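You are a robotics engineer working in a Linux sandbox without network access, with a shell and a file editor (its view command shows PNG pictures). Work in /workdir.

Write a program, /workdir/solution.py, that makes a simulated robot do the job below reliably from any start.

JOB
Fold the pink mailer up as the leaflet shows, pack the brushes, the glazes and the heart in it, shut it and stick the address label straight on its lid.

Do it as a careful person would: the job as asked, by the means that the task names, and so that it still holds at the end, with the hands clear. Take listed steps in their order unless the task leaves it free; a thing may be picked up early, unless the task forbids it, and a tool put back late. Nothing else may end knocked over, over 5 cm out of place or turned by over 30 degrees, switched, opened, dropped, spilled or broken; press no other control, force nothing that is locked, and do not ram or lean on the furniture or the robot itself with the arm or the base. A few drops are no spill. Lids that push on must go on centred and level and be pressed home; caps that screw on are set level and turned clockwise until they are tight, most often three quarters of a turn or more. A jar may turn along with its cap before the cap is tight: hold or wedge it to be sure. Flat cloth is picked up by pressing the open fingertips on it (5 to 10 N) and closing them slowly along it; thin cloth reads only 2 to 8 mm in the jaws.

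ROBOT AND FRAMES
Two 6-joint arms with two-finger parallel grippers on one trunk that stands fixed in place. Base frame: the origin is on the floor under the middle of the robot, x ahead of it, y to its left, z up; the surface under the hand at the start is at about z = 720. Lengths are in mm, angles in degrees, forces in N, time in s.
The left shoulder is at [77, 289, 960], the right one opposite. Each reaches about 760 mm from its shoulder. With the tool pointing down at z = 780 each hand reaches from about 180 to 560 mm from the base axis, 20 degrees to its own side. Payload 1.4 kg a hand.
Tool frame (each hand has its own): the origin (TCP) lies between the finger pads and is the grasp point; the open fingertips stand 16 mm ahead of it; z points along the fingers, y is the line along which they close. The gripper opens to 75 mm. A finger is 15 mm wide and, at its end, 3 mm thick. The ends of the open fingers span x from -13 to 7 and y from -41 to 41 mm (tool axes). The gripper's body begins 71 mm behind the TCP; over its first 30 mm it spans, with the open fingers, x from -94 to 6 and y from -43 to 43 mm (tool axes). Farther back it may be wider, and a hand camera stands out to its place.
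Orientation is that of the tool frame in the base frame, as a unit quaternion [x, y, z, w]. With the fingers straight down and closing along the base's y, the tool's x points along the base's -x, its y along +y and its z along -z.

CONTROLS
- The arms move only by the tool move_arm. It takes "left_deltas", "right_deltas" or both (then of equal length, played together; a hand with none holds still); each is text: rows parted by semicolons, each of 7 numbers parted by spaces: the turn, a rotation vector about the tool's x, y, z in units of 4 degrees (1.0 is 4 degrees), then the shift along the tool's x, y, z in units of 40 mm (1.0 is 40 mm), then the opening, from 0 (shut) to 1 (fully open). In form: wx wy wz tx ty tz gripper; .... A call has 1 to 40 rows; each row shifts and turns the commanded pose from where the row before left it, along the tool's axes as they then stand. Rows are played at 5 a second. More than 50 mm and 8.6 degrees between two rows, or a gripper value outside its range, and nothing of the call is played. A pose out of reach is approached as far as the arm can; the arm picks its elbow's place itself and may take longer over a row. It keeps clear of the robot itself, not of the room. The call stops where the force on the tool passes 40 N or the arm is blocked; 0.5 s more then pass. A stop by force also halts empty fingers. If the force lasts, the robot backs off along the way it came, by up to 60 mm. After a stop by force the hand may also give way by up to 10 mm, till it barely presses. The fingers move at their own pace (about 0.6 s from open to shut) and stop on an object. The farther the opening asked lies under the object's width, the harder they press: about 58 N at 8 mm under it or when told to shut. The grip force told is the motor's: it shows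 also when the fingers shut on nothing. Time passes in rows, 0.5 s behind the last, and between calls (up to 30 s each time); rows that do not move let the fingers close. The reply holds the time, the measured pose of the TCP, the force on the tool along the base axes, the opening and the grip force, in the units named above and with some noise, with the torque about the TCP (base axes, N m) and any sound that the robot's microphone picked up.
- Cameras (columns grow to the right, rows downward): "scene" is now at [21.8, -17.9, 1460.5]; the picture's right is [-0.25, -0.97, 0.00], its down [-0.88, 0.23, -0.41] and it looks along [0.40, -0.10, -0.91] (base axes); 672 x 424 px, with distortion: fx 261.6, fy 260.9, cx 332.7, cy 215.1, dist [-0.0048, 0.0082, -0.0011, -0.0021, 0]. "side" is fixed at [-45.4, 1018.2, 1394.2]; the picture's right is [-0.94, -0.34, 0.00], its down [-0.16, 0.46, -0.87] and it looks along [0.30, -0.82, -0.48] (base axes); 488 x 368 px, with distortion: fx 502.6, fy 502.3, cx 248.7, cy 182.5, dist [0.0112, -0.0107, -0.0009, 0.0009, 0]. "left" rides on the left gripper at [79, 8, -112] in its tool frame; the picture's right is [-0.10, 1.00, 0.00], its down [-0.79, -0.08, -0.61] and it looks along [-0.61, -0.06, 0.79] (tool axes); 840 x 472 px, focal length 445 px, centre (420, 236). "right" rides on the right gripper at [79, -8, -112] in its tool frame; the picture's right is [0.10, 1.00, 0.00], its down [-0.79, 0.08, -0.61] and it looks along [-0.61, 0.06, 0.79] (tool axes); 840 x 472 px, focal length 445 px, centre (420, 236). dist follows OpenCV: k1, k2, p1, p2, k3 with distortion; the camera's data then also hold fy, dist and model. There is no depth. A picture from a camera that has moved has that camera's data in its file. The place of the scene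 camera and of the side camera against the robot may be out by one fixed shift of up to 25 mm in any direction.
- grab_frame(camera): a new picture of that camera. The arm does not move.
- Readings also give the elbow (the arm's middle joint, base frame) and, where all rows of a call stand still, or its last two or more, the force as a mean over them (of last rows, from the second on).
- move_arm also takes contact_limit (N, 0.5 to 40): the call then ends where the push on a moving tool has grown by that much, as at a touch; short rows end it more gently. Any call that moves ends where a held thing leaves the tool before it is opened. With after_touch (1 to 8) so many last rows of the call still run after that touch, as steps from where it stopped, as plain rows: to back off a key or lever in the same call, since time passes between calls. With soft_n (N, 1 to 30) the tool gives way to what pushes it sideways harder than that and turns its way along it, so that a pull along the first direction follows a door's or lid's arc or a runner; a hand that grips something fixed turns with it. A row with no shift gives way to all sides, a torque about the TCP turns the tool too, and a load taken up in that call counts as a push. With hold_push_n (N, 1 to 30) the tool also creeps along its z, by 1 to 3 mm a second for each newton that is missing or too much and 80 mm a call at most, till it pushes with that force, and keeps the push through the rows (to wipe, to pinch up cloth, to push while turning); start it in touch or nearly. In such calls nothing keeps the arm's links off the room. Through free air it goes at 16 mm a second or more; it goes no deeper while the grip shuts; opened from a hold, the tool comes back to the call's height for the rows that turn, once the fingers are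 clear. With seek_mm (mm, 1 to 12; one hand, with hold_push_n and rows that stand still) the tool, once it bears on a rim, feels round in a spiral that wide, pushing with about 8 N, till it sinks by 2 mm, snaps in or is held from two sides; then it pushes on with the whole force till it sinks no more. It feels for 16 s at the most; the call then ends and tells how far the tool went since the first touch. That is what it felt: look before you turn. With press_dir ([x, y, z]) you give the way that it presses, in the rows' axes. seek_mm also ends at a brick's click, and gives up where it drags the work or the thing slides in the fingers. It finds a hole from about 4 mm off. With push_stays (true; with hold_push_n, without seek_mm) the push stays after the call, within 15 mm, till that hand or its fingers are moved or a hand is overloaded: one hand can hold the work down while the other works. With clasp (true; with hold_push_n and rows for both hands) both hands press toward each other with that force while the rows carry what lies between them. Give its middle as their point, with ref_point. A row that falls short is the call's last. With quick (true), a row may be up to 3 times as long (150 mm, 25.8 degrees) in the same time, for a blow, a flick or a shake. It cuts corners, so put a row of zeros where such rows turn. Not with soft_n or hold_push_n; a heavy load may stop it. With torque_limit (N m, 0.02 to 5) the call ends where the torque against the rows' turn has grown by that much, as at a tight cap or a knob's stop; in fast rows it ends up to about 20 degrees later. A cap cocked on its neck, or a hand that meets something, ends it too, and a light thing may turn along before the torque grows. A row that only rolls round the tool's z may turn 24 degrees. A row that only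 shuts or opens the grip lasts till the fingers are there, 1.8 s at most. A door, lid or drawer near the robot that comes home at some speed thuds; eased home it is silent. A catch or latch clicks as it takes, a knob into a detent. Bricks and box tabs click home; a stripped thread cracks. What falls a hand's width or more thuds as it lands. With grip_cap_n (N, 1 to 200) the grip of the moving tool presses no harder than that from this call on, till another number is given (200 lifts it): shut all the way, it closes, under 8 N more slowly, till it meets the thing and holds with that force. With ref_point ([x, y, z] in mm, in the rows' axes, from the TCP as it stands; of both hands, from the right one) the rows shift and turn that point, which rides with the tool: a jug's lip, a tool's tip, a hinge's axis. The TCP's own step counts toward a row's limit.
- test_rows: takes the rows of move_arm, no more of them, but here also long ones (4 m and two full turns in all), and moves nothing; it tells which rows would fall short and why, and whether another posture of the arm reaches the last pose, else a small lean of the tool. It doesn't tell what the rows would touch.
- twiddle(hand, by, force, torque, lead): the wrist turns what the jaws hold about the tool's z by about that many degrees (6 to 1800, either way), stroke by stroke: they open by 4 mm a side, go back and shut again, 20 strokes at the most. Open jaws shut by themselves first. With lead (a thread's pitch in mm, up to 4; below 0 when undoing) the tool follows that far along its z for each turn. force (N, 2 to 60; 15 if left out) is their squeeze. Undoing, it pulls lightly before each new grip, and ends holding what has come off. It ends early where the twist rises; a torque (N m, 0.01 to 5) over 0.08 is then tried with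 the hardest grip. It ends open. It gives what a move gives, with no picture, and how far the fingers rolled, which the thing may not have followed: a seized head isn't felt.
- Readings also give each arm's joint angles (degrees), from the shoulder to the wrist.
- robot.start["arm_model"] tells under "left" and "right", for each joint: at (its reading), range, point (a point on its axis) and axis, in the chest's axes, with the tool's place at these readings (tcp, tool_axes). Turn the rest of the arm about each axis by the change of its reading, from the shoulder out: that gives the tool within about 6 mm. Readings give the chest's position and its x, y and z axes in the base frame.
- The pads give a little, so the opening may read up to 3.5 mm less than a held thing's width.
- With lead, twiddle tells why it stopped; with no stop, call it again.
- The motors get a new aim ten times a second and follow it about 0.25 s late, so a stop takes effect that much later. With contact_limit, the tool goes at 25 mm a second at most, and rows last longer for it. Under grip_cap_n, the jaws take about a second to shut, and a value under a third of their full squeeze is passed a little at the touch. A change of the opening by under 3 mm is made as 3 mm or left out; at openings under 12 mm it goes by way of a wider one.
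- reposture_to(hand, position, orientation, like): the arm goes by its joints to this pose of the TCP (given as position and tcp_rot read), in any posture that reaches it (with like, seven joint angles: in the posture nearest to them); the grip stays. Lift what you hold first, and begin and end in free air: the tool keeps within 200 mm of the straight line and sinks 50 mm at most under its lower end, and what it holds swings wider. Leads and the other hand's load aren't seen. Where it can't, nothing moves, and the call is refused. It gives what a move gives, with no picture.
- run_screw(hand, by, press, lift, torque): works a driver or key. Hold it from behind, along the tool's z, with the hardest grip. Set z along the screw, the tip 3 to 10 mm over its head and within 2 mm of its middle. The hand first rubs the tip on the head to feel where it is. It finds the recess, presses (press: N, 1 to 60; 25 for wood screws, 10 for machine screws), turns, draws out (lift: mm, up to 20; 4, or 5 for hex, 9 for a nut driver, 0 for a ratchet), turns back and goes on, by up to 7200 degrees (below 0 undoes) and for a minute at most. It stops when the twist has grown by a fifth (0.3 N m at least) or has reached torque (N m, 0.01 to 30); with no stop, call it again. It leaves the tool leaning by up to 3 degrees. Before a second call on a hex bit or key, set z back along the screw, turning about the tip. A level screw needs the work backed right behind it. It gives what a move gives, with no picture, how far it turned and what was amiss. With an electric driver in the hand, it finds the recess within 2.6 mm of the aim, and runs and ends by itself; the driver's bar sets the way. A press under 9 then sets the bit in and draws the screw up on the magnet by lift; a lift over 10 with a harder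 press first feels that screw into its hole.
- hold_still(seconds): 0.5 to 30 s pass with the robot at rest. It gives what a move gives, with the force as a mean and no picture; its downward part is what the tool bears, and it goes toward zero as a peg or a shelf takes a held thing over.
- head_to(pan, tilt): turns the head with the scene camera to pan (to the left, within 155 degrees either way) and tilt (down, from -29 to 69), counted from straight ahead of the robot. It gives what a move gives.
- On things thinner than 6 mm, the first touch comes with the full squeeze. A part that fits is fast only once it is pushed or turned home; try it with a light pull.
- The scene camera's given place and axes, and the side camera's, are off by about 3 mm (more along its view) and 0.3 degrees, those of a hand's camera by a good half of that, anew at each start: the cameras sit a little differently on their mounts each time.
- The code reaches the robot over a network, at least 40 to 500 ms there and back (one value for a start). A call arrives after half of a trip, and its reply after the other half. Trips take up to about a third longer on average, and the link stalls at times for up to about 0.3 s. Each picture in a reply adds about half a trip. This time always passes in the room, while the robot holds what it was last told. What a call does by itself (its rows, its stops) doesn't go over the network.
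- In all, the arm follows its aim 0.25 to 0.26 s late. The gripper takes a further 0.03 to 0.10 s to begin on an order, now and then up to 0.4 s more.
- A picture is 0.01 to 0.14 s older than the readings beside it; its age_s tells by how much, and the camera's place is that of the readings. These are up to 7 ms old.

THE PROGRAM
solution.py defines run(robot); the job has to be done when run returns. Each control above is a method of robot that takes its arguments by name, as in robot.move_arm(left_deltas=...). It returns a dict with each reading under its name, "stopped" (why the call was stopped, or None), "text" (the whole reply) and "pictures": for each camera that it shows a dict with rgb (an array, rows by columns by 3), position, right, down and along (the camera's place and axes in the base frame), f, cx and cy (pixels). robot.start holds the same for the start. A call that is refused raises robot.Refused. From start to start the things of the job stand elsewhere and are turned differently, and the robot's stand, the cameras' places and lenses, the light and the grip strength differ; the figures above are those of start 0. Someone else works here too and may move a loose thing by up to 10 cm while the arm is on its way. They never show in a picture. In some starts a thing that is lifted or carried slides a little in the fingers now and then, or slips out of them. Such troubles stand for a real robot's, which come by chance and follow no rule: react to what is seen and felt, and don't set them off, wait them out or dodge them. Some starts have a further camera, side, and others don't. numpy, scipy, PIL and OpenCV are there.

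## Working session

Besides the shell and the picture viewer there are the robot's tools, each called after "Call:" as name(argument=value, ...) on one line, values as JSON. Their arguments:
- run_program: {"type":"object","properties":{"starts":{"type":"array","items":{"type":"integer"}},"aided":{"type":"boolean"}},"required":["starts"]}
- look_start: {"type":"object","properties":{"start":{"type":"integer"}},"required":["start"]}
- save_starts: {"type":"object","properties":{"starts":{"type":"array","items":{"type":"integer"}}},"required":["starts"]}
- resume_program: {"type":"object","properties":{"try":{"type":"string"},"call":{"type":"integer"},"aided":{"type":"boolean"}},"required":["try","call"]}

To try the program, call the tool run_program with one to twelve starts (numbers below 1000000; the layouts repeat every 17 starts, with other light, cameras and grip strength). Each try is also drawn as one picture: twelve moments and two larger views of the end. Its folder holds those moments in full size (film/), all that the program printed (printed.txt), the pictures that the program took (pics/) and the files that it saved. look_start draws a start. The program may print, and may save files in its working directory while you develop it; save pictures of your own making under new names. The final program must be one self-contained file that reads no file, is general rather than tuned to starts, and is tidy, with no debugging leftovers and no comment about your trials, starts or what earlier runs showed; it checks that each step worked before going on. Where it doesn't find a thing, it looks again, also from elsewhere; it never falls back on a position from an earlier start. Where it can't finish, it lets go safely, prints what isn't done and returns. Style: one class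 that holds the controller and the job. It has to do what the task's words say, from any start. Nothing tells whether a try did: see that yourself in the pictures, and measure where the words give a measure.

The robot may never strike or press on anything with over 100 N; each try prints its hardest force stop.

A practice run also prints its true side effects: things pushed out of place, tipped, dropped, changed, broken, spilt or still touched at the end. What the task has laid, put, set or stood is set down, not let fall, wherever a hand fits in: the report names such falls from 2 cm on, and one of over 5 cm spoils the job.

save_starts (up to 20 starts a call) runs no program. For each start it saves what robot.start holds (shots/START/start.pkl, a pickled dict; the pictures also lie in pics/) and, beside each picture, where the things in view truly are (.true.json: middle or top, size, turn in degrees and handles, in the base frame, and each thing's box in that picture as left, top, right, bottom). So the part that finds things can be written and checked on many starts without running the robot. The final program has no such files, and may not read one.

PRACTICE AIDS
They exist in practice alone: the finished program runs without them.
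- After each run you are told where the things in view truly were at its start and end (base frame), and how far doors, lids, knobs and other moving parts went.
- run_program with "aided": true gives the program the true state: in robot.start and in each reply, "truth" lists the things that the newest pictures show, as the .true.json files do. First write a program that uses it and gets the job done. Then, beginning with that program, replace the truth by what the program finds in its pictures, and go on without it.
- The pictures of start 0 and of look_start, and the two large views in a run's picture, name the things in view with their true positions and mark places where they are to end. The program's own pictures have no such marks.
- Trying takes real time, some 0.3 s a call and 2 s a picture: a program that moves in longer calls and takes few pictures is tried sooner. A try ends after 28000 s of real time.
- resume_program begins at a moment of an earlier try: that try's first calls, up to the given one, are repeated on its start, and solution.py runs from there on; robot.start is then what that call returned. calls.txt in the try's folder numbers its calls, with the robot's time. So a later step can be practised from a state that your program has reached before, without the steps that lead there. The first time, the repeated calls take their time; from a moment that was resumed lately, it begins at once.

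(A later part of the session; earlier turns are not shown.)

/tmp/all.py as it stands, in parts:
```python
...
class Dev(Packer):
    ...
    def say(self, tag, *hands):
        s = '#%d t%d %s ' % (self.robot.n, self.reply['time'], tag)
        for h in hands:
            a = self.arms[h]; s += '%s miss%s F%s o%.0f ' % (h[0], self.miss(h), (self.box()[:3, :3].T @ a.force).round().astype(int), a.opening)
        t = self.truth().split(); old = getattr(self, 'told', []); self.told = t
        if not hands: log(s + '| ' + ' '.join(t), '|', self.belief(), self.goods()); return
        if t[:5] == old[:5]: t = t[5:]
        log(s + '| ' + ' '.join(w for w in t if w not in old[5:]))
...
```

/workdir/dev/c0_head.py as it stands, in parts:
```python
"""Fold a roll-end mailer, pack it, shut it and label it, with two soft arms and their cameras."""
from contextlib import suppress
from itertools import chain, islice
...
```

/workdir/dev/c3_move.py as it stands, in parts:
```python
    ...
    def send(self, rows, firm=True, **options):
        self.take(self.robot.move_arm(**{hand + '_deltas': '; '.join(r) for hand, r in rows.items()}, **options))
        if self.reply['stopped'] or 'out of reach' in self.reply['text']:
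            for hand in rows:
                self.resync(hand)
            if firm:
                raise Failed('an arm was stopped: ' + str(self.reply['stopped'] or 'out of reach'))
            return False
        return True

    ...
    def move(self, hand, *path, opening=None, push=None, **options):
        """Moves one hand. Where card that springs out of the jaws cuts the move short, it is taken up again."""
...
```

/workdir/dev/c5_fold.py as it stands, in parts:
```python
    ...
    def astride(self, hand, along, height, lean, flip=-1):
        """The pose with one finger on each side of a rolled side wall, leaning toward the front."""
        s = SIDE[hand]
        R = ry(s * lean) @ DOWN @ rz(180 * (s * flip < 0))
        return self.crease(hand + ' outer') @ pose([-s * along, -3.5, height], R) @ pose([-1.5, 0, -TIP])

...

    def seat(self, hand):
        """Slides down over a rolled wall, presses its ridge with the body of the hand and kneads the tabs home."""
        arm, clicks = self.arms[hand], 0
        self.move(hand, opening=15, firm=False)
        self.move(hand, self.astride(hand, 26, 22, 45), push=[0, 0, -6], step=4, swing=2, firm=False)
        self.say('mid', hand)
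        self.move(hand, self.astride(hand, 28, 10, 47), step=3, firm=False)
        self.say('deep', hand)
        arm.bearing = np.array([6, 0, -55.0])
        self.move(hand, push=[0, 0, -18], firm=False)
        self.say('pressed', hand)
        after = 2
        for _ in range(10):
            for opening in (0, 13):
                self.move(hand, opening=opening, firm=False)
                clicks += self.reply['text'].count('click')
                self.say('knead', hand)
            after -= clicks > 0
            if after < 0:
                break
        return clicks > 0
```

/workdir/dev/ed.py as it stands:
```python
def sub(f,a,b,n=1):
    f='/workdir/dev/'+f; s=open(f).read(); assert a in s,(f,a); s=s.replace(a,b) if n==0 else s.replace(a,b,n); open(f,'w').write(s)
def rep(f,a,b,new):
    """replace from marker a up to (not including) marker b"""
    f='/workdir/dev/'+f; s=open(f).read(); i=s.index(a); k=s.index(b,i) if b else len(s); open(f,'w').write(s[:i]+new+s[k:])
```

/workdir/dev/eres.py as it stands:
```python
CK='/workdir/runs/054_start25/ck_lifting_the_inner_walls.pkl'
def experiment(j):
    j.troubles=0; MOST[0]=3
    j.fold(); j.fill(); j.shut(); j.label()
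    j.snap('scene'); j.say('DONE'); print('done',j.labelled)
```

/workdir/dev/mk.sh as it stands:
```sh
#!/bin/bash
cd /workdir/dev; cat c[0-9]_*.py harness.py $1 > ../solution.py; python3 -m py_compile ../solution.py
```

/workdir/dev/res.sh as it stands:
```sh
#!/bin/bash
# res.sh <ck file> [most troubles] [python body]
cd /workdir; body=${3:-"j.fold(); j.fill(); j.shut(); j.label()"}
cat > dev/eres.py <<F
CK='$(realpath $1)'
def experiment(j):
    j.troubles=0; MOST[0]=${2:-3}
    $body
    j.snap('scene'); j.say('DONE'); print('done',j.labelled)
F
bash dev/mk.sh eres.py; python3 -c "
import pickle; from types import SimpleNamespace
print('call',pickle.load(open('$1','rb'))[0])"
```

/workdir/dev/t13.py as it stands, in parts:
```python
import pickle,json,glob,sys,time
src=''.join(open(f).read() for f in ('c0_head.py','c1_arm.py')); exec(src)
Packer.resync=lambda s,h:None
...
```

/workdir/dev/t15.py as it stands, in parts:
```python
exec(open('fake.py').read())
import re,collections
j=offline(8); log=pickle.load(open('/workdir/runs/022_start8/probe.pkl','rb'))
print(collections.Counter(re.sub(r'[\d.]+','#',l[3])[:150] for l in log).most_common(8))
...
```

```bash
cd /workdir/dev && python3 - <<'E'
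from ed import *
rep('c5_fold.py','    def seat(',None,'''    def seat(self, hand):
        """Slides down over a rolled wall, presses its ridge with the body of the hand and kneads the tabs home."""
        arm, clicks, after = self.arms[hand], 0, 2
        self.move(hand, opening=15, firm=False)
        self.move(hand, self.astride(hand, 26, 22, 45), push=[0, 0, -6], step=4, swing=2, firm=False)
        self.say('mid', hand)
        self.move(hand, self.astride(hand, 28, 10, 47), step=3, firm=False)
        self.say('deep', hand)
        arm.bearing = np.array([6, 0, -55.0])
        self.move(hand, push=[0, 0, -16], firm=False)
        self.say('pressed', hand)
        for force in np.minimum(np.arange(25, 39), 32):
            more = np.clip(force - np.linalg.norm(arm.force), -6, 8) * (not clicks)
            for opening, push in ((13, arm.push - [0, 0, 0.8 * more]), (0, None)):
                self.move(hand, opening=opening, push=push, firm=False)
                clicks += self.reply['text'].count('click')
                self.say('knead', hand)
            after -= clicks > 0
            if after < 0:
                break
        return clicks > 0
''')
sub('c3_move.py',"""        if self.reply['stopped'] or 'out of reach' in self.reply['text']:
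""","""        short = np.array(re.findall(r'short by ([\\d.]+) mm and ([\\d.]+) deg', self.reply['text']), float).reshape(-1, 2)
        if self.reply['stopped'] or (short > (8, 6)).any():
""")
sub('c0_head.py',"from contextlib","import re\nfrom contextlib")
E
grep -rhoh "out of reach[^']*" ../runs/0[45]*/log.txt ../runs/0[2-5]*/printed.txt 2>/dev/null | cut -c1-170 | sort | uniq | head -12; cd ..; bash dev/res.sh runs/054_start25/ck_lifting_the_inner_walls.pkl 2
```

```text
out of reach
out of reach [(
out of reach move:839 play:832 drive:807 <genexpr>:807 send:816
out of reach rest:1011 go:1000 drive:810 <genexpr>:810 send:819
out of reach, approached as far as the arm can: row 1 (row 1: joint 4 at its end (1 is at the shoulder); short by 7.0 mm and 2.0 degrees)
out of reach, approached as far as the arm can: row 1 (row 1: the
out of reach, approached as far as the arm can: row 1 (row 1: the arm would meet the robot
out of reach, approached as far as the arm can: row 3 (row 3: the arm would meet the other arm; short by 4.0 mm and 5.0 degrees)
out of reach, approached as far as the arm can: row 3 (row 3: the arm would meet the robot
out of reach, approached as far as the arm can: row 5 (row 5: the arm would meet the robot
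out of reach, approached as far as the arm can: row 6 (row 6: the arm would meet the other arm; short by 4.0 mm and 0.0 degrees)
call 276
```

Call:
resume_program(try="054_start25", call=276, aided=true)

```text
start 25: the program ran to its end; ended at 1032 s after 170 calls; force stops 1, the hardest at 42 N; side effects: kit box right back ear is still touched; kit box left back ear is still touched; kit box left inner is still touched; picture: runs/063_start25/film.png
truly, at the start (base frame, mm): pink mailer middle [375.0, -1.0, 721.0], turned -76.0 degrees; brushes middle [533.0, 399.0, 738.0], turned -58.0 degrees; pink mailer inside top [379.0, 0.0, 723.0], turned -76.0 degrees; glazes middle [471.0, 357.0, 739.0], turned -53.0 degrees; heart middle [419.0, 298.0, 738.0], turned -62.0 degrees; address label middle [413.0, -312.0, 795.0], turned -116.0 degrees; label feeder middle [453.0, -332.0, 757.0], turned -116.0 degrees; pink mailer left inner wall middle [326.0, 192.0, 721.0], turned to 0.0 degrees (shut 90.0, open 0.0); pink mailer left wall top middle [334.0, 159.0, 721.0], turned to -0.0 degrees (shut 90.0, open 0.0); pink mailer left outer wall middle [343.0, 125.0, 721.0], turned to -0.0 degrees (shut 90.0, open 0.0); pink mailer left back ear middle [432.0, 139.0, 721.0], turned to 0.0 degrees (shut 90.0, open 0.0); pink mailer left front ear middle [259.0, 94.0, 721.0], turned to -0.0 degrees (shut 90.0, open 0.0); goods board middle [471.0, 357.0, 725.0], turned -56.0 degrees; pink mailer left lid wing middle [523.0, 151.0, 721.0], turned to 0.0 degrees (shut 90.0, open 0.0); pink mailer right inner wall middle [425.0, -194.0, 721.0], turned to 0.0 degrees (shut 90.0, open 0.0); pink mailer back wall middle [463.0, 22.0, 721.0], turned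 to -0.0 degrees (shut 90.0, open 0.0)
truly, at the end (base frame, mm): pink mailer middle [391.0, -75.0, 723.0], turned -107.0 degrees; brushes middle [533.0, 399.0, 738.0], turned -58.0 degrees; pink mailer inside top [395.0, -76.0, 724.0], turned -107.0 degrees; glazes middle [471.0, 357.0, 739.0], turned -53.0 degrees; heart middle [419.0, 298.0, 738.0], turned -62.0 degrees; address label middle [413.0, -312.0, 795.0], turned -116.0 degrees; pink mailer right back ear middle [394.0, -175.0, 752.0], turned to 91.1 degrees (shut 90.0, open 0.0); pink mailer left back ear middle [448.0, 6.0, 753.0], turned to 90.4 degrees (shut 90.0, open 0.0); pink mailer left inner wall middle [428.0, 48.0, 753.0], turned to 100.4 degrees (shut 90.0, open 0.0); pink mailer right front ear middle [325.0, -154.0, 757.0], turned to 92.1 degrees (shut 90.0, open 0.0); pink mailer right outer wall middle [354.0, -200.0, 722.0], turned to 0.3 degrees (shut 90.0, open 0.0); pink mailer left outer wall middle [428.0, 48.0, 733.0], turned to 18.5 degrees (shut 90.0, open 0.0); pink mailer left front ear middle [379.0, 26.0, 758.0], turned to 92.9 degrees (shut 90.0, open 0.0); pink mailer left wall top middle [437.0, 77.0, 747.0], turned to 54.2 degrees (shut 90.0, open 0.0); pink mailer left lid wing middle [474.0, 15.0, 845.0], turned to 0.4 degrees (shut 90.0, open 0.0); pink mailer right wall top middle [344.0, -233.0, 722.0], turned to 0.2 degrees (shut 90.0, open 0.0)
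truly, parts that move: pink mailer left inner wall turns from 90 (shut) to 0 (open) degrees: 0 at the start, 0 to 122.7 on the way, 100.4 at the end; pink mailer left wall top turns from 90 (shut) to 0 (open) degrees: -0 at the start, -4 to 70.2 on the way, 54.2 at the end; pink mailer left outer wall turns from 90 (shut) to 0 (open) degrees: -0 at the start, -0.1 to 91.3 on the way, 18.5 at the end; pink mailer left back ear turns from 90 (shut) to 0 (open) degrees: 0 at the start, 0 to 104.1 on the way, 90.4 at the end; pink mailer left front ear turns from 90 (shut) to 0 (open) degrees: -0 at the start, -0 to 97 on the way, 92.9 at the end; pink mailer left lid wing turns from 90 (shut) to 0 (open) degrees: 0 at the start, 0 to 0.5 on the way, 0.4 at the end; pink mailer right inner wall turns from 90 (shut) to 0 (open) degrees: 0 at the start, 0 to 12.2 on the way, 12.1 at the end; pink mailer back wall turns from 90 (shut) to 0 (open) degrees: -0 at the start, -0.1 to 88.3 on the way, 88.3 at the end
too many troubles
```

```bash
cd /workdir; d=runs/$(ls -t runs | head -1); cat $d/log.txt | grep -v "rehearsed.*-9.00\|  track" | cut -c1-170 | awk '/roll 5/{f=1} f' | head -120
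```

```text
#324 t805 roll 5 l miss[ 2.2 -1.7  3.1] F[-1  0  0] o49 | lfe94 lbe104 lt32 li42
#325 t806 roll 6 l miss[2.7 4.7 6.9] F[-1 -2  4] o34 | lfe96 lbe99 lo89 lt63 li45
#326 t808 upright r miss[4.7 8.5 4.9] F[ 4  0 11] o2 | box[370, -35, 722] y-92 t1 lfe97 lo90 lt64 li47
#327 t809 roll 7 l miss[3.4 5.2 7.8] F[-1 -3  6] o21 | lfe90 lbe94 lo89 lt58 li86
#328 t811 roll 8 l miss[ 6.1  5.8 10.7] F[-1 -2  6] o10 | box[370, -35, 722] y-92 t0 lfe89 lbe89 lt55 li116
#329 t812 squeezed l miss[ 5.3  5.9 10.3] F[-1 -2  6] o8 | lfe90 lbe90 lo90 lt53 li122
#331 t815 mid l miss[ 3.3  0.1 -0.9] F[2 1 4] o13 | box[368, -29, 721] y-92 t0 lfe89 rbe95 lt52 li121
#332 t816 deep l miss[ 1.4 -5.9  3.7] F[-2 -3 17] o13 | box[367, -28, 721] y-91 t0 lfe90 lt56 li118
#333 t818 pressed l miss[ 1.  -6.7  2.2] F[-3 -4 24] o13 | box[367, -28, 721] y-92 t0 lfe89 lt64 li111
#334 t818 knead l miss[-0.6 -6.3  1.2] F[-2 -4 26] o13 | lt68 li107
#335 t820 knead l miss[-0.6 -6.2  1.4] F[-3 -4 26] o9 | lbe89 lt70 li110
#336 t821 knead l miss[ 0.1 -5.4  2. ] F[-3 -4 27] o13 | lfe90 lbe90 lt69 li109
#337 t823 knead l miss[-0.6 -5.3  1.9] F[-3 -4 26] o9 | lbe89 li110
#338 t824 knead l miss[-0.2 -4.8  1.8] F[-2 -5 27] o13 | lbe90 li109
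#339 t825 knead l miss[-1.1 -4.3  2. ] F[-2 -5 25] o9 | lbe89 li110
#340 t826 knead l miss[-0.6 -5.4  1.4] F[ 0 -3 25] o13 | lbe90 li106
#341 t828 knead l miss[-1.  -4.9  1.7] F[-1 -4 26] o9 | box[367, -29, 721] y-92 t0 lfe89 lbe89 li110
#342 t829 knead l miss[-2.3 -7.8 -2. ] F[-1 -3 27] o13 | lo89 li108
#343 t830 knead l miss[-3.3 -7.  -2.1] F[-1 -4 26] o9 | lo90 li110
#344 t831 knead l miss[-3.3 -9.  -4.1] F[-1 -2 29] o13 | lo89 li108
#345 t833 knead l miss[-4.2 -8.7 -4.4] F[-2 -4 29] o9 | lfe90 lo90 lt68 li111
#346 t834 knead l miss[-3.4 -9.2 -4.7] F[ 0 -2 30] o13 | lfe89 lo89 lt69 li108
#347 t835 knead l miss[-4.  -8.9 -5. ] F[-1 -4 29] o9 | lo90 li110
#348 t836 knead l miss[-2.8 -9.5 -5. ] F[-1 -3 33] o13 | lbe90 li108
#349 t838 knead l miss[-3.7 -9.3 -5.2] F[-1 -3 31] o9 | lbe89 li110
#350 t839 knead l miss[-2.5 -9.3 -5.1] F[-1 -2 33] o13 | lfe90 lbe90 li109
#351 t840 knead l miss[-3.4 -9.2 -5.1] F[-1 -3 30] o9 | lfe89 lbe89 lt68 li111
#352 t841 knead l miss[-2.5 -9.4 -5.4] F[ 0 -1 34] o13 | lo89 lt70 li107
  !353 ['stopped in row 1 (left hand): the force on the tool passed its limit at 42 N (the readings are from after the stop); the commanded pose is now the measured one']
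#353 t843 knead l miss[0. 0. 0.] F[-2  0  5] o8 | box[370, -31, 723] y-92 t1 lo90 lt68 li111
#354 t844 knead l miss[ 1.5 -2.3 -2.4] F[-1  1  9] o13 | box[369, -30, 722] y-93 t0 lfe90 rbe94 lo89 lt67 li109
#355 t845 knead l miss[ 0.2 -1.8 -3. ] F[-1  2 11] o9 | lfe89 lo90 lt68 li111
#356 t846 knead l miss[ 0.4 -5.1 -5.5] F[ 0  2 17] o13 | box[369, -29, 721] y-93 t0 lfe90 lt69 li105
#357 t847 knead l miss[-0.8 -5.1 -5.5] F[-1  0 17] o8 | lfe89 li110
#358 t848 knead l miss[-0.6 -8.4 -8.7] F[-1  0 24] o12 | lfe91 lbe90 lt68 li106
#359 t849 knead l miss[-1.5 -9.  -8.9] F[ 0  1 22] o9 | box[368, -30, 722] y-93 t0 lfe89 lbe89 lt69 li110
#360 t850 knead l miss[ -1.1 -12.2 -13.8] F[ 3  5 26] o12 | lo89 li106
#361 t852 knead l miss[ -2.3 -12.1 -14. ] F[ 2  4 25] o8 | box[368, -30, 721] y-93 t0 lo90 li110
  TROUBLE walls the tabs of the left wall do not click fold_walls:2100 perform:1153 roll:1666
  realign left [ -6.8  -9.2 -14.6]
  realign right [-3.9 15.  21.9]
  gauge back expected 42 likely [20. 60.] range 3570
  gauge left outer expected 48 likely [48. 64.] range 571
  gauge left inner expected 71 likely [ 44. 124.] range 566
  gauge right outer expected 0 likely [ 0. 24.] range 1729
  gauge right inner expected 15 likely [ 0. 48.] range 845
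#371 t875 watched | box[392, -16, 722] y-101 t0 F77 B41 lfe86 lbe89 rfe92 rbe84 lo51 lt39 li67 ri12 | off [-0.7 -0.2  0.1] lbe+10 lt-5 
#371 t875 STEP roll | box[392, -16, 722] y-101 t0 F77 B41 lfe86 lbe89 rfe92 rbe84 lo51 lt39 li67 ri12 | off [-0.7 -0.2  0.1] lbe+10 lt-5 
MARK wall2 call 371 time 875 cpu 37
  rehearsed first wall left [ 391.3  -16.2 -100.9] 1.04 False
#376 t893 holds l miss[-0.5 -2.9 -3.4] F[-1  0 10] o60 | lo50
#380 t898 pinched r miss[ 1.5 -0.6 -1.1] F[ 1 -1  2] o2 | box[393, -16, 722] y-101 t0 rbe91
#381 t902 raised r miss[ 1.3 -1.9 -2. ] F[1 1 2] o2 | box[392, -16, 722] y-103 t0 rbe90
  gauge back expected 86 likely [88. 88.] range 1826
#385 t908 watched | box[393, -16, 722] y-103 t0 F77 B86 lfe86 lbe89 rfe92 rbe90 lo50 lt39 li67 ri12 | off [0.1 0.2 0.2] lbe+10 
#390 t917 roll 0 l miss[-3.5 -2.7 -5.6] F[ 0 -2  1] o0 | box[393, -16, 721] y-103 t0 lo45 lt40 li72
#391 t918 roll 1 l miss[-1.  -2.4 -6.1] F[0 0 2] o0 | lo46 lt41
#392 t919 roll 2 l miss[ 7.9  5.7 17.1] F[-1 -3  6] o40 | box[394, -16, 721] y-104 t0 lfe77 rbe89 lo40 lt43 li74
#393 t921 roll 3 l miss[-4.8 28.8 45.2] F[-6 -3 13] o70 | box[395, -17, 722] y-105 t0 lo37 lt48 li70
#394 t922 squeezed l miss[-4.9 28.8 45.2] F[-5 -2 12] o70 | 
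  TROUBLE walls the tabs of the left wall do not click fold_walls:2100 perform:1153 roll:1666
  gauge back expected 43 likely [20. 60.] range 3632
  gauge left outer expected 31 likely [20. 52.] range 695
  gauge left inner expected 79 likely [ 44. 124.] range 792
  gauge right outer expected 0 likely [ 0. 20.] range 1821
  gauge right inner expected 15 likely [ 0. 44.] range 876
#402 t941 watched | box[393, -14, 721] y-102 t0 F77 B43 lfe79 lbe89 rfe92 rbe91 lo26 lt40 li69 ri12 | off [0.6 1.5 0.2] lfe+10 lbe+10 lo+4 lt-13 li+10 
#402 t941 STEP roll | box[393, -14, 721] y-102 t0 F77 B43 lfe79 lbe89 rfe92 rbe91 lo26 lt40 li69 ri12 | off [0.6 1.5 0.2] lfe+10 lbe+10 lo+4 lt-13 li+10 
MARK wall2 call 402 time 941 cpu 45
  rehearsed first wall left [ 393.6  -12.5 -101.8] 0.49 False
  rehearsed first wall left [ 391.   -76.6 -105.1] 1.05 True
#408 t968 pinched r miss[-0.3  0.7 -0.6] F[-1  0 -1] o2 | box[394, -14, 722] y-102 t0
#412 t973 dragged r miss[-0.4 -0.5 -0.1] F[ 1 -1  1] o2 | box[391, -76, 722] y-106 t0 rbe90
#416 t980 watched | box[391, -76, 722] y-106 t0 F77 B43 lfe79 lbe89 rfe92 rbe90 lo26 lt40 li69 ri12 | off [0.5 1.2 0.7] lfe+10 lbe+10 lt-6 li+5 
#421 t992 holds l miss[ 0.1 -2.5 -3. ] F[-1 -1 10] o60 | lo28 li68
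#425 t997 pinched r miss[ 1.5  0.1 -1.1] F[-1  2  0] o2 | rbe92
#426 t1000 raised r miss[ 1.2 -1.1 -1.7] F[0 0 4] o2 | box[390, -76, 721] y-106 t0 rbe91
  gauge back expected 88 likely [88. 92.] range 1812
#430 t1007 watched | box[390, -76, 721] y-106 t0 F77 B88 lfe79 lbe89 rfe92 rbe91 lo28 lt40 li68 ri12 | off [ 1.4  0.9 -0.4] lfe+10 lbe+10 
#435 t1016 roll 0 l miss[-2.6  1.3 -4.3] F[1 0 2] o0 | lo26 li71
#436 t1017 roll 1 l miss[-0.6 -0.4 -5.5] F[0 2 0] o0 | lo27 lt41 li73
#437 t1019 roll 2 l miss[2.7 0.4 0.3] F[0 1 1] o40 | lfe83 lo17 lt48 li89
#438 t1020 roll 3 l miss[0.9 4.7 5.3] F[-1  0  3] o70 | box[391, -76, 721] y-107 t0 lfe87 lo12 lt62 li113
#439 t1022 roll 4 l miss[-0.1  6.2  7.5] F[-1  0  2] o73 | lo7 lt64 li118
#440 t1024 roll 5 l miss[-3.2 -3.3 -8.5] F[ 1  0 -1] o42 | box[391, -76, 721] y-106 t0 lfe92 lbe93 lo19 lt56 li104
#441 t1025 roll 6 l miss[-10.6  -4.8 -11. ] F[ 0  0 -1] o34 | li106
#442 t1026 upright r miss[1.2 0.5 1.8] F[1 1 8] o2 | box[390, -76, 722] y-106 t1 lt57 li107
#443 t1029 roll 7 l miss[-13.   -1.7  -4.1] F[-1 -1  2] o21 | lo20 lt54 li101
#444 t1030 roll 8 l miss[-2.7  2.5  2.7] F[-1 -3  1] o2 | box[391, -75, 723] y-107 t1 lbe90 lo18 li100
#445 t1032 squeezed l miss[-2.7  2.4  2.6] F[ 0 -2  1] o2 | 
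  TROUBLE walls the tabs of the left wall do not click fold_walls:2100 perform:1153 roll:1666
```

```bash
cd /workdir; wc -l dev/c*.py dev/harness.py; cat dev/res.sh; cat dev/e57.py
```

```text
   313 dev/c0_head.py
   127 dev/c1_arm.py
   321 dev/c2_see.py
   110 dev/c3_move.py
   297 dev/c4_plan.py
   545 dev/c5_fold.py
    92 dev/c6_lid.py
   112 dev/c7_pack.py
   140 dev/c8_label.py
    97 dev/c9_job.py
   102 dev/harness.py
  2256 total
#!/bin/bash
# res.sh <ck file> [most troubles] [python body]
cd /workdir; body=${3:-"j.fold(); j.fill(); j.shut(); j.label()"}
cat > dev/eres.py <<F
CK='$(realpath $1)'
def experiment(j):
    j.troubles=0; MOST[0]=${2:-3}
    $body
    j.snap('scene'); j.say('DONE'); print('done',j.labelled)
F
bash dev/mk.sh eres.py; python3 -c "
import pickle; from types import SimpleNamespace
print('call',pickle.load(open('$1','rb'))[0])"
CK='/workdir/runs/054_start25/ck_lifting_the_inner_walls.pkl'
def experiment(j):
    def seat(hand):
        self=j; arm=self.arms[hand]
        self.snap('scene','left','right'); self.robot.grab_frame(camera='side')
        self.move(hand, opening=15, firm=False)
        self.move(hand, self.astride(hand, 26, 22, 45), push=[0, 0, -6], step=4, swing=2, firm=False); self.say('mid', hand)
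        self.move(hand, self.astride(hand, 28, 10, 47), step=3, firm=False); self.say('deep', hand)
        del j.seat; self.mark('deep')
        arm.bearing = np.array([6, 0, -55.0])
        self.move(hand, push=[0, 0, -3], firm=False); self.say('eased', hand)
        self.move(hand, opening=0, grip_cap_n=12, firm=False); self.say('light', hand)
        for f in (14,22,30):
            self.move(hand, push=[0, 0, -f], firm=False); self.say('press%d'%f, hand)
        for o in (13,0,13,0,13,0):
            self.move(hand, opening=o, grip_cap_n=200, firm=False); self.say('knead', hand)
        raise KeyboardInterrupt
    j.seat=seat
    j.perform(j.roll, j.unrolled(), 'first wall')
```

```bash
cd /workdir; cat dev/c0_head.py
```

```text
"""Fold a roll-end mailer, pack it, shut it and label it, with two soft arms and their cameras."""
import re
from contextlib import suppress
from itertools import chain, islice
from types import SimpleNamespace

import cv2
import numpy as np
from scipy.ndimage import map_coordinates
from scipy.spatial.distance import cdist
from scipy.spatial.transform import Rotation

HANDS = ('left', 'right')
OTHER = {'left': 'right', 'right': 'left'}
SIDE = {'left': -1, 'right': 1}     # sign of the mailer's X on each hand's side
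TABLE = 720.0                       # height of the table top
CARD = 2.5                          # thickness of the card
TIP = 16.0                          # the fingertips stand this far ahead of the TCP
PINCH = 56.0                        # the opening with which the fingers come down over a standing panel
DOWN = np.diag([-1.0, 1.0, -1.0])   # tool pointing down, camera toward the robot
STIFFNESS = np.array([80, 80, 80, 10, 10, 10.0])            # of the joints, N m a radian
FRICTION = np.array([0.2, 0.6, 0.48, 0.25, 0.2, 0.22])      # degrees by which the joints trail
# A finger from its tip backward: z, the x of its sloping back, its thickness. Its front is at x = 7.
FINGER = ((16, -4, 2), (8, -11, 3.5), (0, -18, 5), (-9, -27, 7), (-19, -38, 11), (-30, -50, 15),
          (-38, -72, 18), (-46, -95, 21), (-58, -95, 22))


class Failed(Exception):
    """A step of the job could not be done."""


# ---------------------------------------------------------------- geometry

def unit(v):
    v = np.asarray(v, float)
    return v / np.linalg.norm(v)


def turn(vector):
    """Rotation matrix of a rotation vector in degrees."""
    return cv2.Rodrigues(np.radians(np.asarray(vector, float)))[0]


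def rx(a):
    return turn([a, 0, 0])


def ry(a):
    return turn([0, a, 0])


def rz(a):
    return turn([0, 0, a])


def rotvec(R):
    return np.degrees(Rotation.from_matrix(R).as_rotvec())


def pose(p=(0, 0, 0), R=np.eye(3)):
    T = np.eye(4)
    T[:3, :3], T[:3, 3] = R, p
    return T


def inverse(T):
    return pose(-T[:3, :3].T @ T[:3, 3], T[:3, :3].T)


def about(point, R):
    """The motion that turns by R about a point."""
    return pose(point - R @ point, R)


def apply(T, points):
    return np.asarray(points, float) @ T[:3, :3].T + T[:3, 3]


def nudge(v):
    return pose(v[:3], turn(v[3:6]))


def difference(A, B):
    """Shift and turn that lead from pose B to pose A, along the outer axes."""
    return np.r_[A[:3, 3] - B[:3, 3], rotvec(A[:3, :3] @ B[:3, :3].T)]


def blend(A, B, share):
    d = difference(B, A) * share
    return pose(A[:3, 3] + d[:3], turn(d[3:]) @ A[:3, :3])


def between(A, B, step, swing):
    """Poses after A up to B, at most `step` mm and `swing` degrees apart."""
    d = difference(B, A)
    n = int(max(1, np.ceil(np.linalg.norm(d[:3]) / step), np.ceil(np.linalg.norm(d[3:]) / swing)))
    return [blend(A, B, i / n) for i in range(1, n + 1)]


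def wrap(angle, period=360.0):
    return (angle + period / 2) % period - period / 2


def project(cam, T, points):
    """Pixels and depths of points, seen by a camera at pose T."""
    c = (points - T[:3, 3]) @ T[:3, :3]
    depth = np.maximum(c[..., 2], 1.0)
    x, y = c[..., 0] / depth, c[..., 1] / depth
    if cam.dist is not None:
        k1, k2, p1, p2, k3 = cam.dist
        r2 = np.minimum(x * x + y * y, 4.0)
        k = 1 + r2 * (k1 + r2 * (k2 + r2 * k3))
        x, y = (x * k + 2 * p1 * x * y + p2 * (r2 + 2 * x * x),
                y * k + 2 * p2 * x * y + p1 * (r2 + 2 * y * y))
    return np.stack([cam.fx * x + cam.cx, cam.fy * y + cam.cy], -1), c[..., 2]


def sample(image, uv, outside=np.nan):
    return map_coordinates(image, [uv[..., 1], uv[..., 0]], order=1, cval=outside)


def prism(T, outline, low, high):
    """A convex, anticlockwise outline drawn out along the z of a frame."""
    corners = np.array(outline, float)
    edges = np.roll(corners, -1, 0) - corners
    normals = edges[:, ::-1] * [1, -1] / np.linalg.norm(edges, axis=1)[:, None]
    return SimpleNamespace(T=T, normals=normals, limits=(normals * corners).sum(1), low=low, high=high)


def oblong(length, width, y=0.0):
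    return np.array([(1, -1), (1, 1), (-1, 1), (-1, -1)]) * [length / 2, width / 2] + [0, y]


def disc(radius, x=0.0):
    t = np.linspace(0, 2 * np.pi, 24, endpoint=False)
    return np.c_[x + radius * np.cos(t), radius * np.sin(t)]


def block(T, length, width, low, high):
    return prism(T, oblong(length, width), low, high)


def distance(solid, points):
    p = (points - solid.T[:3, 3]) @ solid.T[:3, :3]
    across = (p[..., :2] @ solid.normals.T - solid.limits).max(-1)
    up = np.maximum(solid.low - p[..., 2], p[..., 2] - solid.high)
    return np.where((across > 0) & (up > 0), np.hypot(across, up), np.maximum(across, up))


PLATE = block(pose([-20, 0, 0]), 410, 1000, 785, 918)       # the slab that the arms stand on, with their margin


def tilted(forward, leftward, twist):
    """The tool pointing down, twisted about the vertical, its fingers then swung forward and to the left."""
    return turn([leftward, -forward, 0]) @ rz(twist) @ DOWN


def hand_shape(opening):
    """Balls (x, y, z, radius) that cover the hand, in the tool's frame."""
    balls = [(x, s * (opening / 2 + y), z, 0)
             for z, back, thick in FINGER for x in np.linspace(back, 7, 2 + int(-back / 24))
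             for s in (-1, 1) for y in (0, thick)]
    balls += [(x, y, -62, 6) for x in (-89, -45, 0) for y in (-44, 44)]
    balls += [(x, y, -84, 15) for x in (-79, -44, -9) for y in (-28, 0, 28)]
    balls += [(-44, 0, -118, 34), (-44, 0, -142, 34), (10, 0, -122, 16), (45, 0, -125, 18), (76, 0, -122, 26)]
    return np.array(balls, float)


SHUT_TIP = np.array([(x, s * np.interp(-z, -np.array(FINGER)[:, 0], np.array(FINGER)[:, 2]), z)
                     for z in np.arange(TIP, -46, -2) for s in (-1, 1)
                     for x in (7, np.interp(-z, -np.array(FINGER)[:, 0], np.array(FINGER)[:, 1]))])


# ---------------------------------------------------------------- the mailer
# Its frame: origin on the table under the middle of the floor, X to the right, Y toward the lid.

def make_panels():
    """Each panel: parent, a point on its crease, the crease's direction, outline in the flat blank."""
    def whole(half):
        return half + [(-x, y) for x, y in half[::-1]]

    panels = {
        'floor': (None, (0, 0), (1, 0), whole([(98.2, -59), (98.2, 59)])),
        'front': ('floor', (0, -59), (-1, 0),
                  whole([(4, -111.5), (9, -115.5), (11, -121.9), (95, -121.9), (95, -59)])),
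        'back': ('floor', (0, 59), (1, 0), whole([(95, 59), (95, 122)])),
        'lid': ('back', (0, 122), (1, 0), whole([(87.7, 122), (87.7, 236.5)])),
        'flap': ('lid', (0, 236.5), (1, 0),
                 whole([(82.7, 236.5), (82.7, 273), (80, 283), (72, 291.3), (61, 294.2)])),
    }
    ear = [(95, 62), (146, 62), (150, 66), (150, 104), (124, 118.3), (95, 120)]
    for hand, s in SIDE.items():
        for name, parent, x, outline in (
                ('front ear', 'front', 95, [(x, -y) for x, y in ear[::-1]]),
                ('back ear', 'back', 95, ear),
                ('outer', 'floor', 98.2, [(98.2, -60.5), (161.2, -60.5), (161.2, 60.5), (98.2, 60.5)]),
                ('top', hand + ' outer', 161.2,
                 [(161.2, -56.7), (168.2, -56.4), (168.2, 56.4), (161.2, 56.7)]),
                ('inner', hand + ' top', 168.2,
                 [(168.2, -56.4), (229.3, -53.5), (229.3, 53.5), (168.2, 56.4)]),
                ('wing', 'lid', 87.7, [(87.7, 124), (97, 126.3), (105, 130), (115, 138), (128.3, 152.7),
                                       (141.1, 174.5), (141.1, 212), (87.7, 230.5)])):
            panels[f'{hand} {name}'] = (parent, (s * x, 0), (0, -s), [(s * u, v) for u, v in outline][::s])
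    return panels


def rim_points(outline, spacing=4.0):
    """Points along an anticlockwise outline, with their outward normals."""
    points, normals = [], []
    corners = np.array(outline, float)
    for a, b in zip(corners, np.roll(corners, -1, 0)):
        length = np.linalg.norm(b - a)
        d = (b - a) / length
        for t in np.linspace(2, length - 2, int(length / spacing)):
            points.append([*(a + d * t), CARD / 2])
            normals.append([d[1], -d[0], 0])
    return np.array(points), np.array(normals)


PANELS = make_panels()
CREASES = [name for name in PANELS if name != 'floor']
WALL = {hand: [f'{hand} {part}' for part in ('outer', 'top', 'inner', 'front ear', 'back ear')] for hand in HANDS}
HULLS = {name: prism(None, cv2.convexHull(np.float32(panel[3]))[:, 0], 0, CARD) for name, panel in PANELS.items()}
SPANS = {'back': (0, 93), 'outer': (0, 90), 'inner': (0, 125), 'lid': (-58, 91)}     # the angles that creases may have
RIMS = {name: rim_points(panel[3]) for name, panel in PANELS.items()}


def crease_frame(name):
    """A frame on a panel's crease in the flat blank: x along the crease, y across the panel."""
    _, point, axis, _ = PANELS[name]
    return pose([*point, CARD / 2], rz(np.degrees(np.arctan2(axis[1], axis[0]))))


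def spring(name, angle):
    """The torque in N mm with which a crease resists being bent this far for the first time."""
    length = np.ptp(apply(inverse(crease_frame(name)), [(*p, 0) for p in PANELS[name][3]])[:, 0])
    return 0.017 * length * (8.4 + 0.4 * angle)


def panel_poses(angles):
    """For each panel the motion that takes it from the flat blank to its place at these crease angles."""
    poses = {'floor': np.eye(4)}
    for name in CREASES:
        parent, point, axis, _ = PANELS[name]
        R = turn(np.array([*axis, 0]) * angles.get(name, 0.0))
        poses[name] = poses[parent] @ about(np.array([*point, CARD / 2]), R)
    return poses


# Where the mailer is best placed for a step: its x, y and turn, and how much each may differ. Then spots beside it (X toward
# the working hand, Y) with the least x that keeps that hand off the robot and the most distance from its shoulder.
WISHES = {
    'ear': ((400, -40, -90), (60, 110, 25), [(150, 90, 300, 500)]),
    'front': ((395, -40, -90), (50, 110, 30), [(40, -122, 262, 470)]),
    'side': ((400, -40, -90), (60, 110, 25), [(230, 0, 290, 470), (330, 0, 250, 999)]),
    'first wall': ((400, -40, -90), (50, 110, 15), [(-95, 100, 452, 468), (95, -120, 256, 999), (330, 10, 250, 999)]),
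    'second wall': ((410, -40, -90), (50, 110, 15), [(95, -120, 256, 999), (330, 10, 250, 999)]),
    'lid': ((412, -30, -91), (25, 70, 8), [(30, -130, 275, 999)]),
}

# The goods: their measures (the jaws close across the width), where along their length they are gripped, and in the
# tray their turn, the row in which they are set down and the row to which they are then nudged.
GOODS = {
    'brushes': SimpleNamespace(length=130, width=28, height=16, handle=0, yaw=0, row=10, end=43.5),
    'glazes': SimpleNamespace(length=112, width=26, height=18, handle=0, yaw=0, row=1, end=16.5),
    'heart': SimpleNamespace(length=49, width=54, height=17, handle=-10, yaw=90, row=-24, end=-24),
}
LABEL = pose([22, 2, 65.5])     # the label's place on the lid
VIEW = pose([30, 0, -70])   # from a grip back to where the hand's camera sees the whole thing between the fingers


# ---------------------------------------------------------------- how things look from above

WHITE, WOOD, DARK, GREEN, PINK = (205, 203, 190), (140, 103, 62), (48, 50, 52), (115, 128, 125), (195, 140, 143)


def make_looks():
    """Each thing: the area that is compared, then its patches as outline, colour and the height of their sides."""
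    t = np.linspace(0, 2 * np.pi, 60, endpoint=False)
    heart = 1.69 * np.c_[5 * np.cos(2 * t) - 13 * np.cos(t) + 2 * np.cos(3 * t) + np.cos(4 * t) - 2.54, 16 * np.sin(t) ** 3]
    pots = list(zip((-43, -14.3, 14.3, 43), ((165, 50, 42), (212, 175, 35), (62, 130, 65), (48, 88, 155))))
    label = [(oblong(50, 76), WHITE, 0), (oblong(37, 13, -22), (120, 120, 112), 0)]
    label += [(oblong(length, 4.5, y) + [length / 2 - 21, 0], (140, 138, 130), 0)
              for length, y in ((30, 29), (31, 16), (40, 7), (41, -2))]
    return {
        'brushes': [oblong(148, 46), (oblong(130, 28), (55, 92, 145), 16), (oblong(113, 9), (115, 135, 165), 0)],
        'glazes': [oblong(128, 42), *[(disc(13, x), WHITE, 18) for x, _ in pots], *[(disc(8.8, x), c, 0) for x, c in pots]],
        'heart': [disc(38, -2), (heart, WHITE, 17)],
        'board': [np.r_[oblong(210, 280)[[0, 1, 2, 3, 0]], oblong(140, 205)[[0, 1, 2, 3, 0]]], (oblong(170, 240), WOOD, 10)],
        'label': [oblong(62, 88), *label],
        'feeder': [oblong(160, 190, 30), (oblong(120, 110, 49), DARK, 75), *label],
        'leaflet': [oblong(480, 44, -8), (oblong(420, 60, 30), WHITE, 0)],
    }


LOOKS = make_looks()
BOARD, FEEDER = 10.0, 75.0      # heights of the goods' board and of the label's feeder


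# ---------------------------------------------------------------- what is estimated
# One Gaussian estimate holds the mailer's place and creases and the errors of the cameras and arms.

BOX = slice(0, 3)
FOLDS = slice(3, 3 + len(CREASES))
ERRORS = {'scene': slice(FOLDS.stop, FOLDS.stop + 6),
          'left': slice(FOLDS.stop + 6, FOLDS.stop + 26),
          'right': slice(FOLDS.stop + 26, FOLDS.stop + 46)}
STATES = ERRORS['right'].stop
SCENE_SPREAD = [12, 12, 15, 0.3, 0.3, 0.3]
# An arm's errors: six joint offsets, shift and tilt of its base, the camera's mount, sag of the wrist.
ARM_SPREAD = [0.7, 0.8, 0.6, 3, 2.5, 3, 9, 4, 2, 0.5, 0.6, 1.5, 1.5, 2.5, 0.2, 0.2, 0.2, 0.02, 0.2, 0.4]
SHOT_SPREAD = [0.4, 0.4, 0.4, 0.08, 0.08, 0.08]     # what differs from one picture to the next
```

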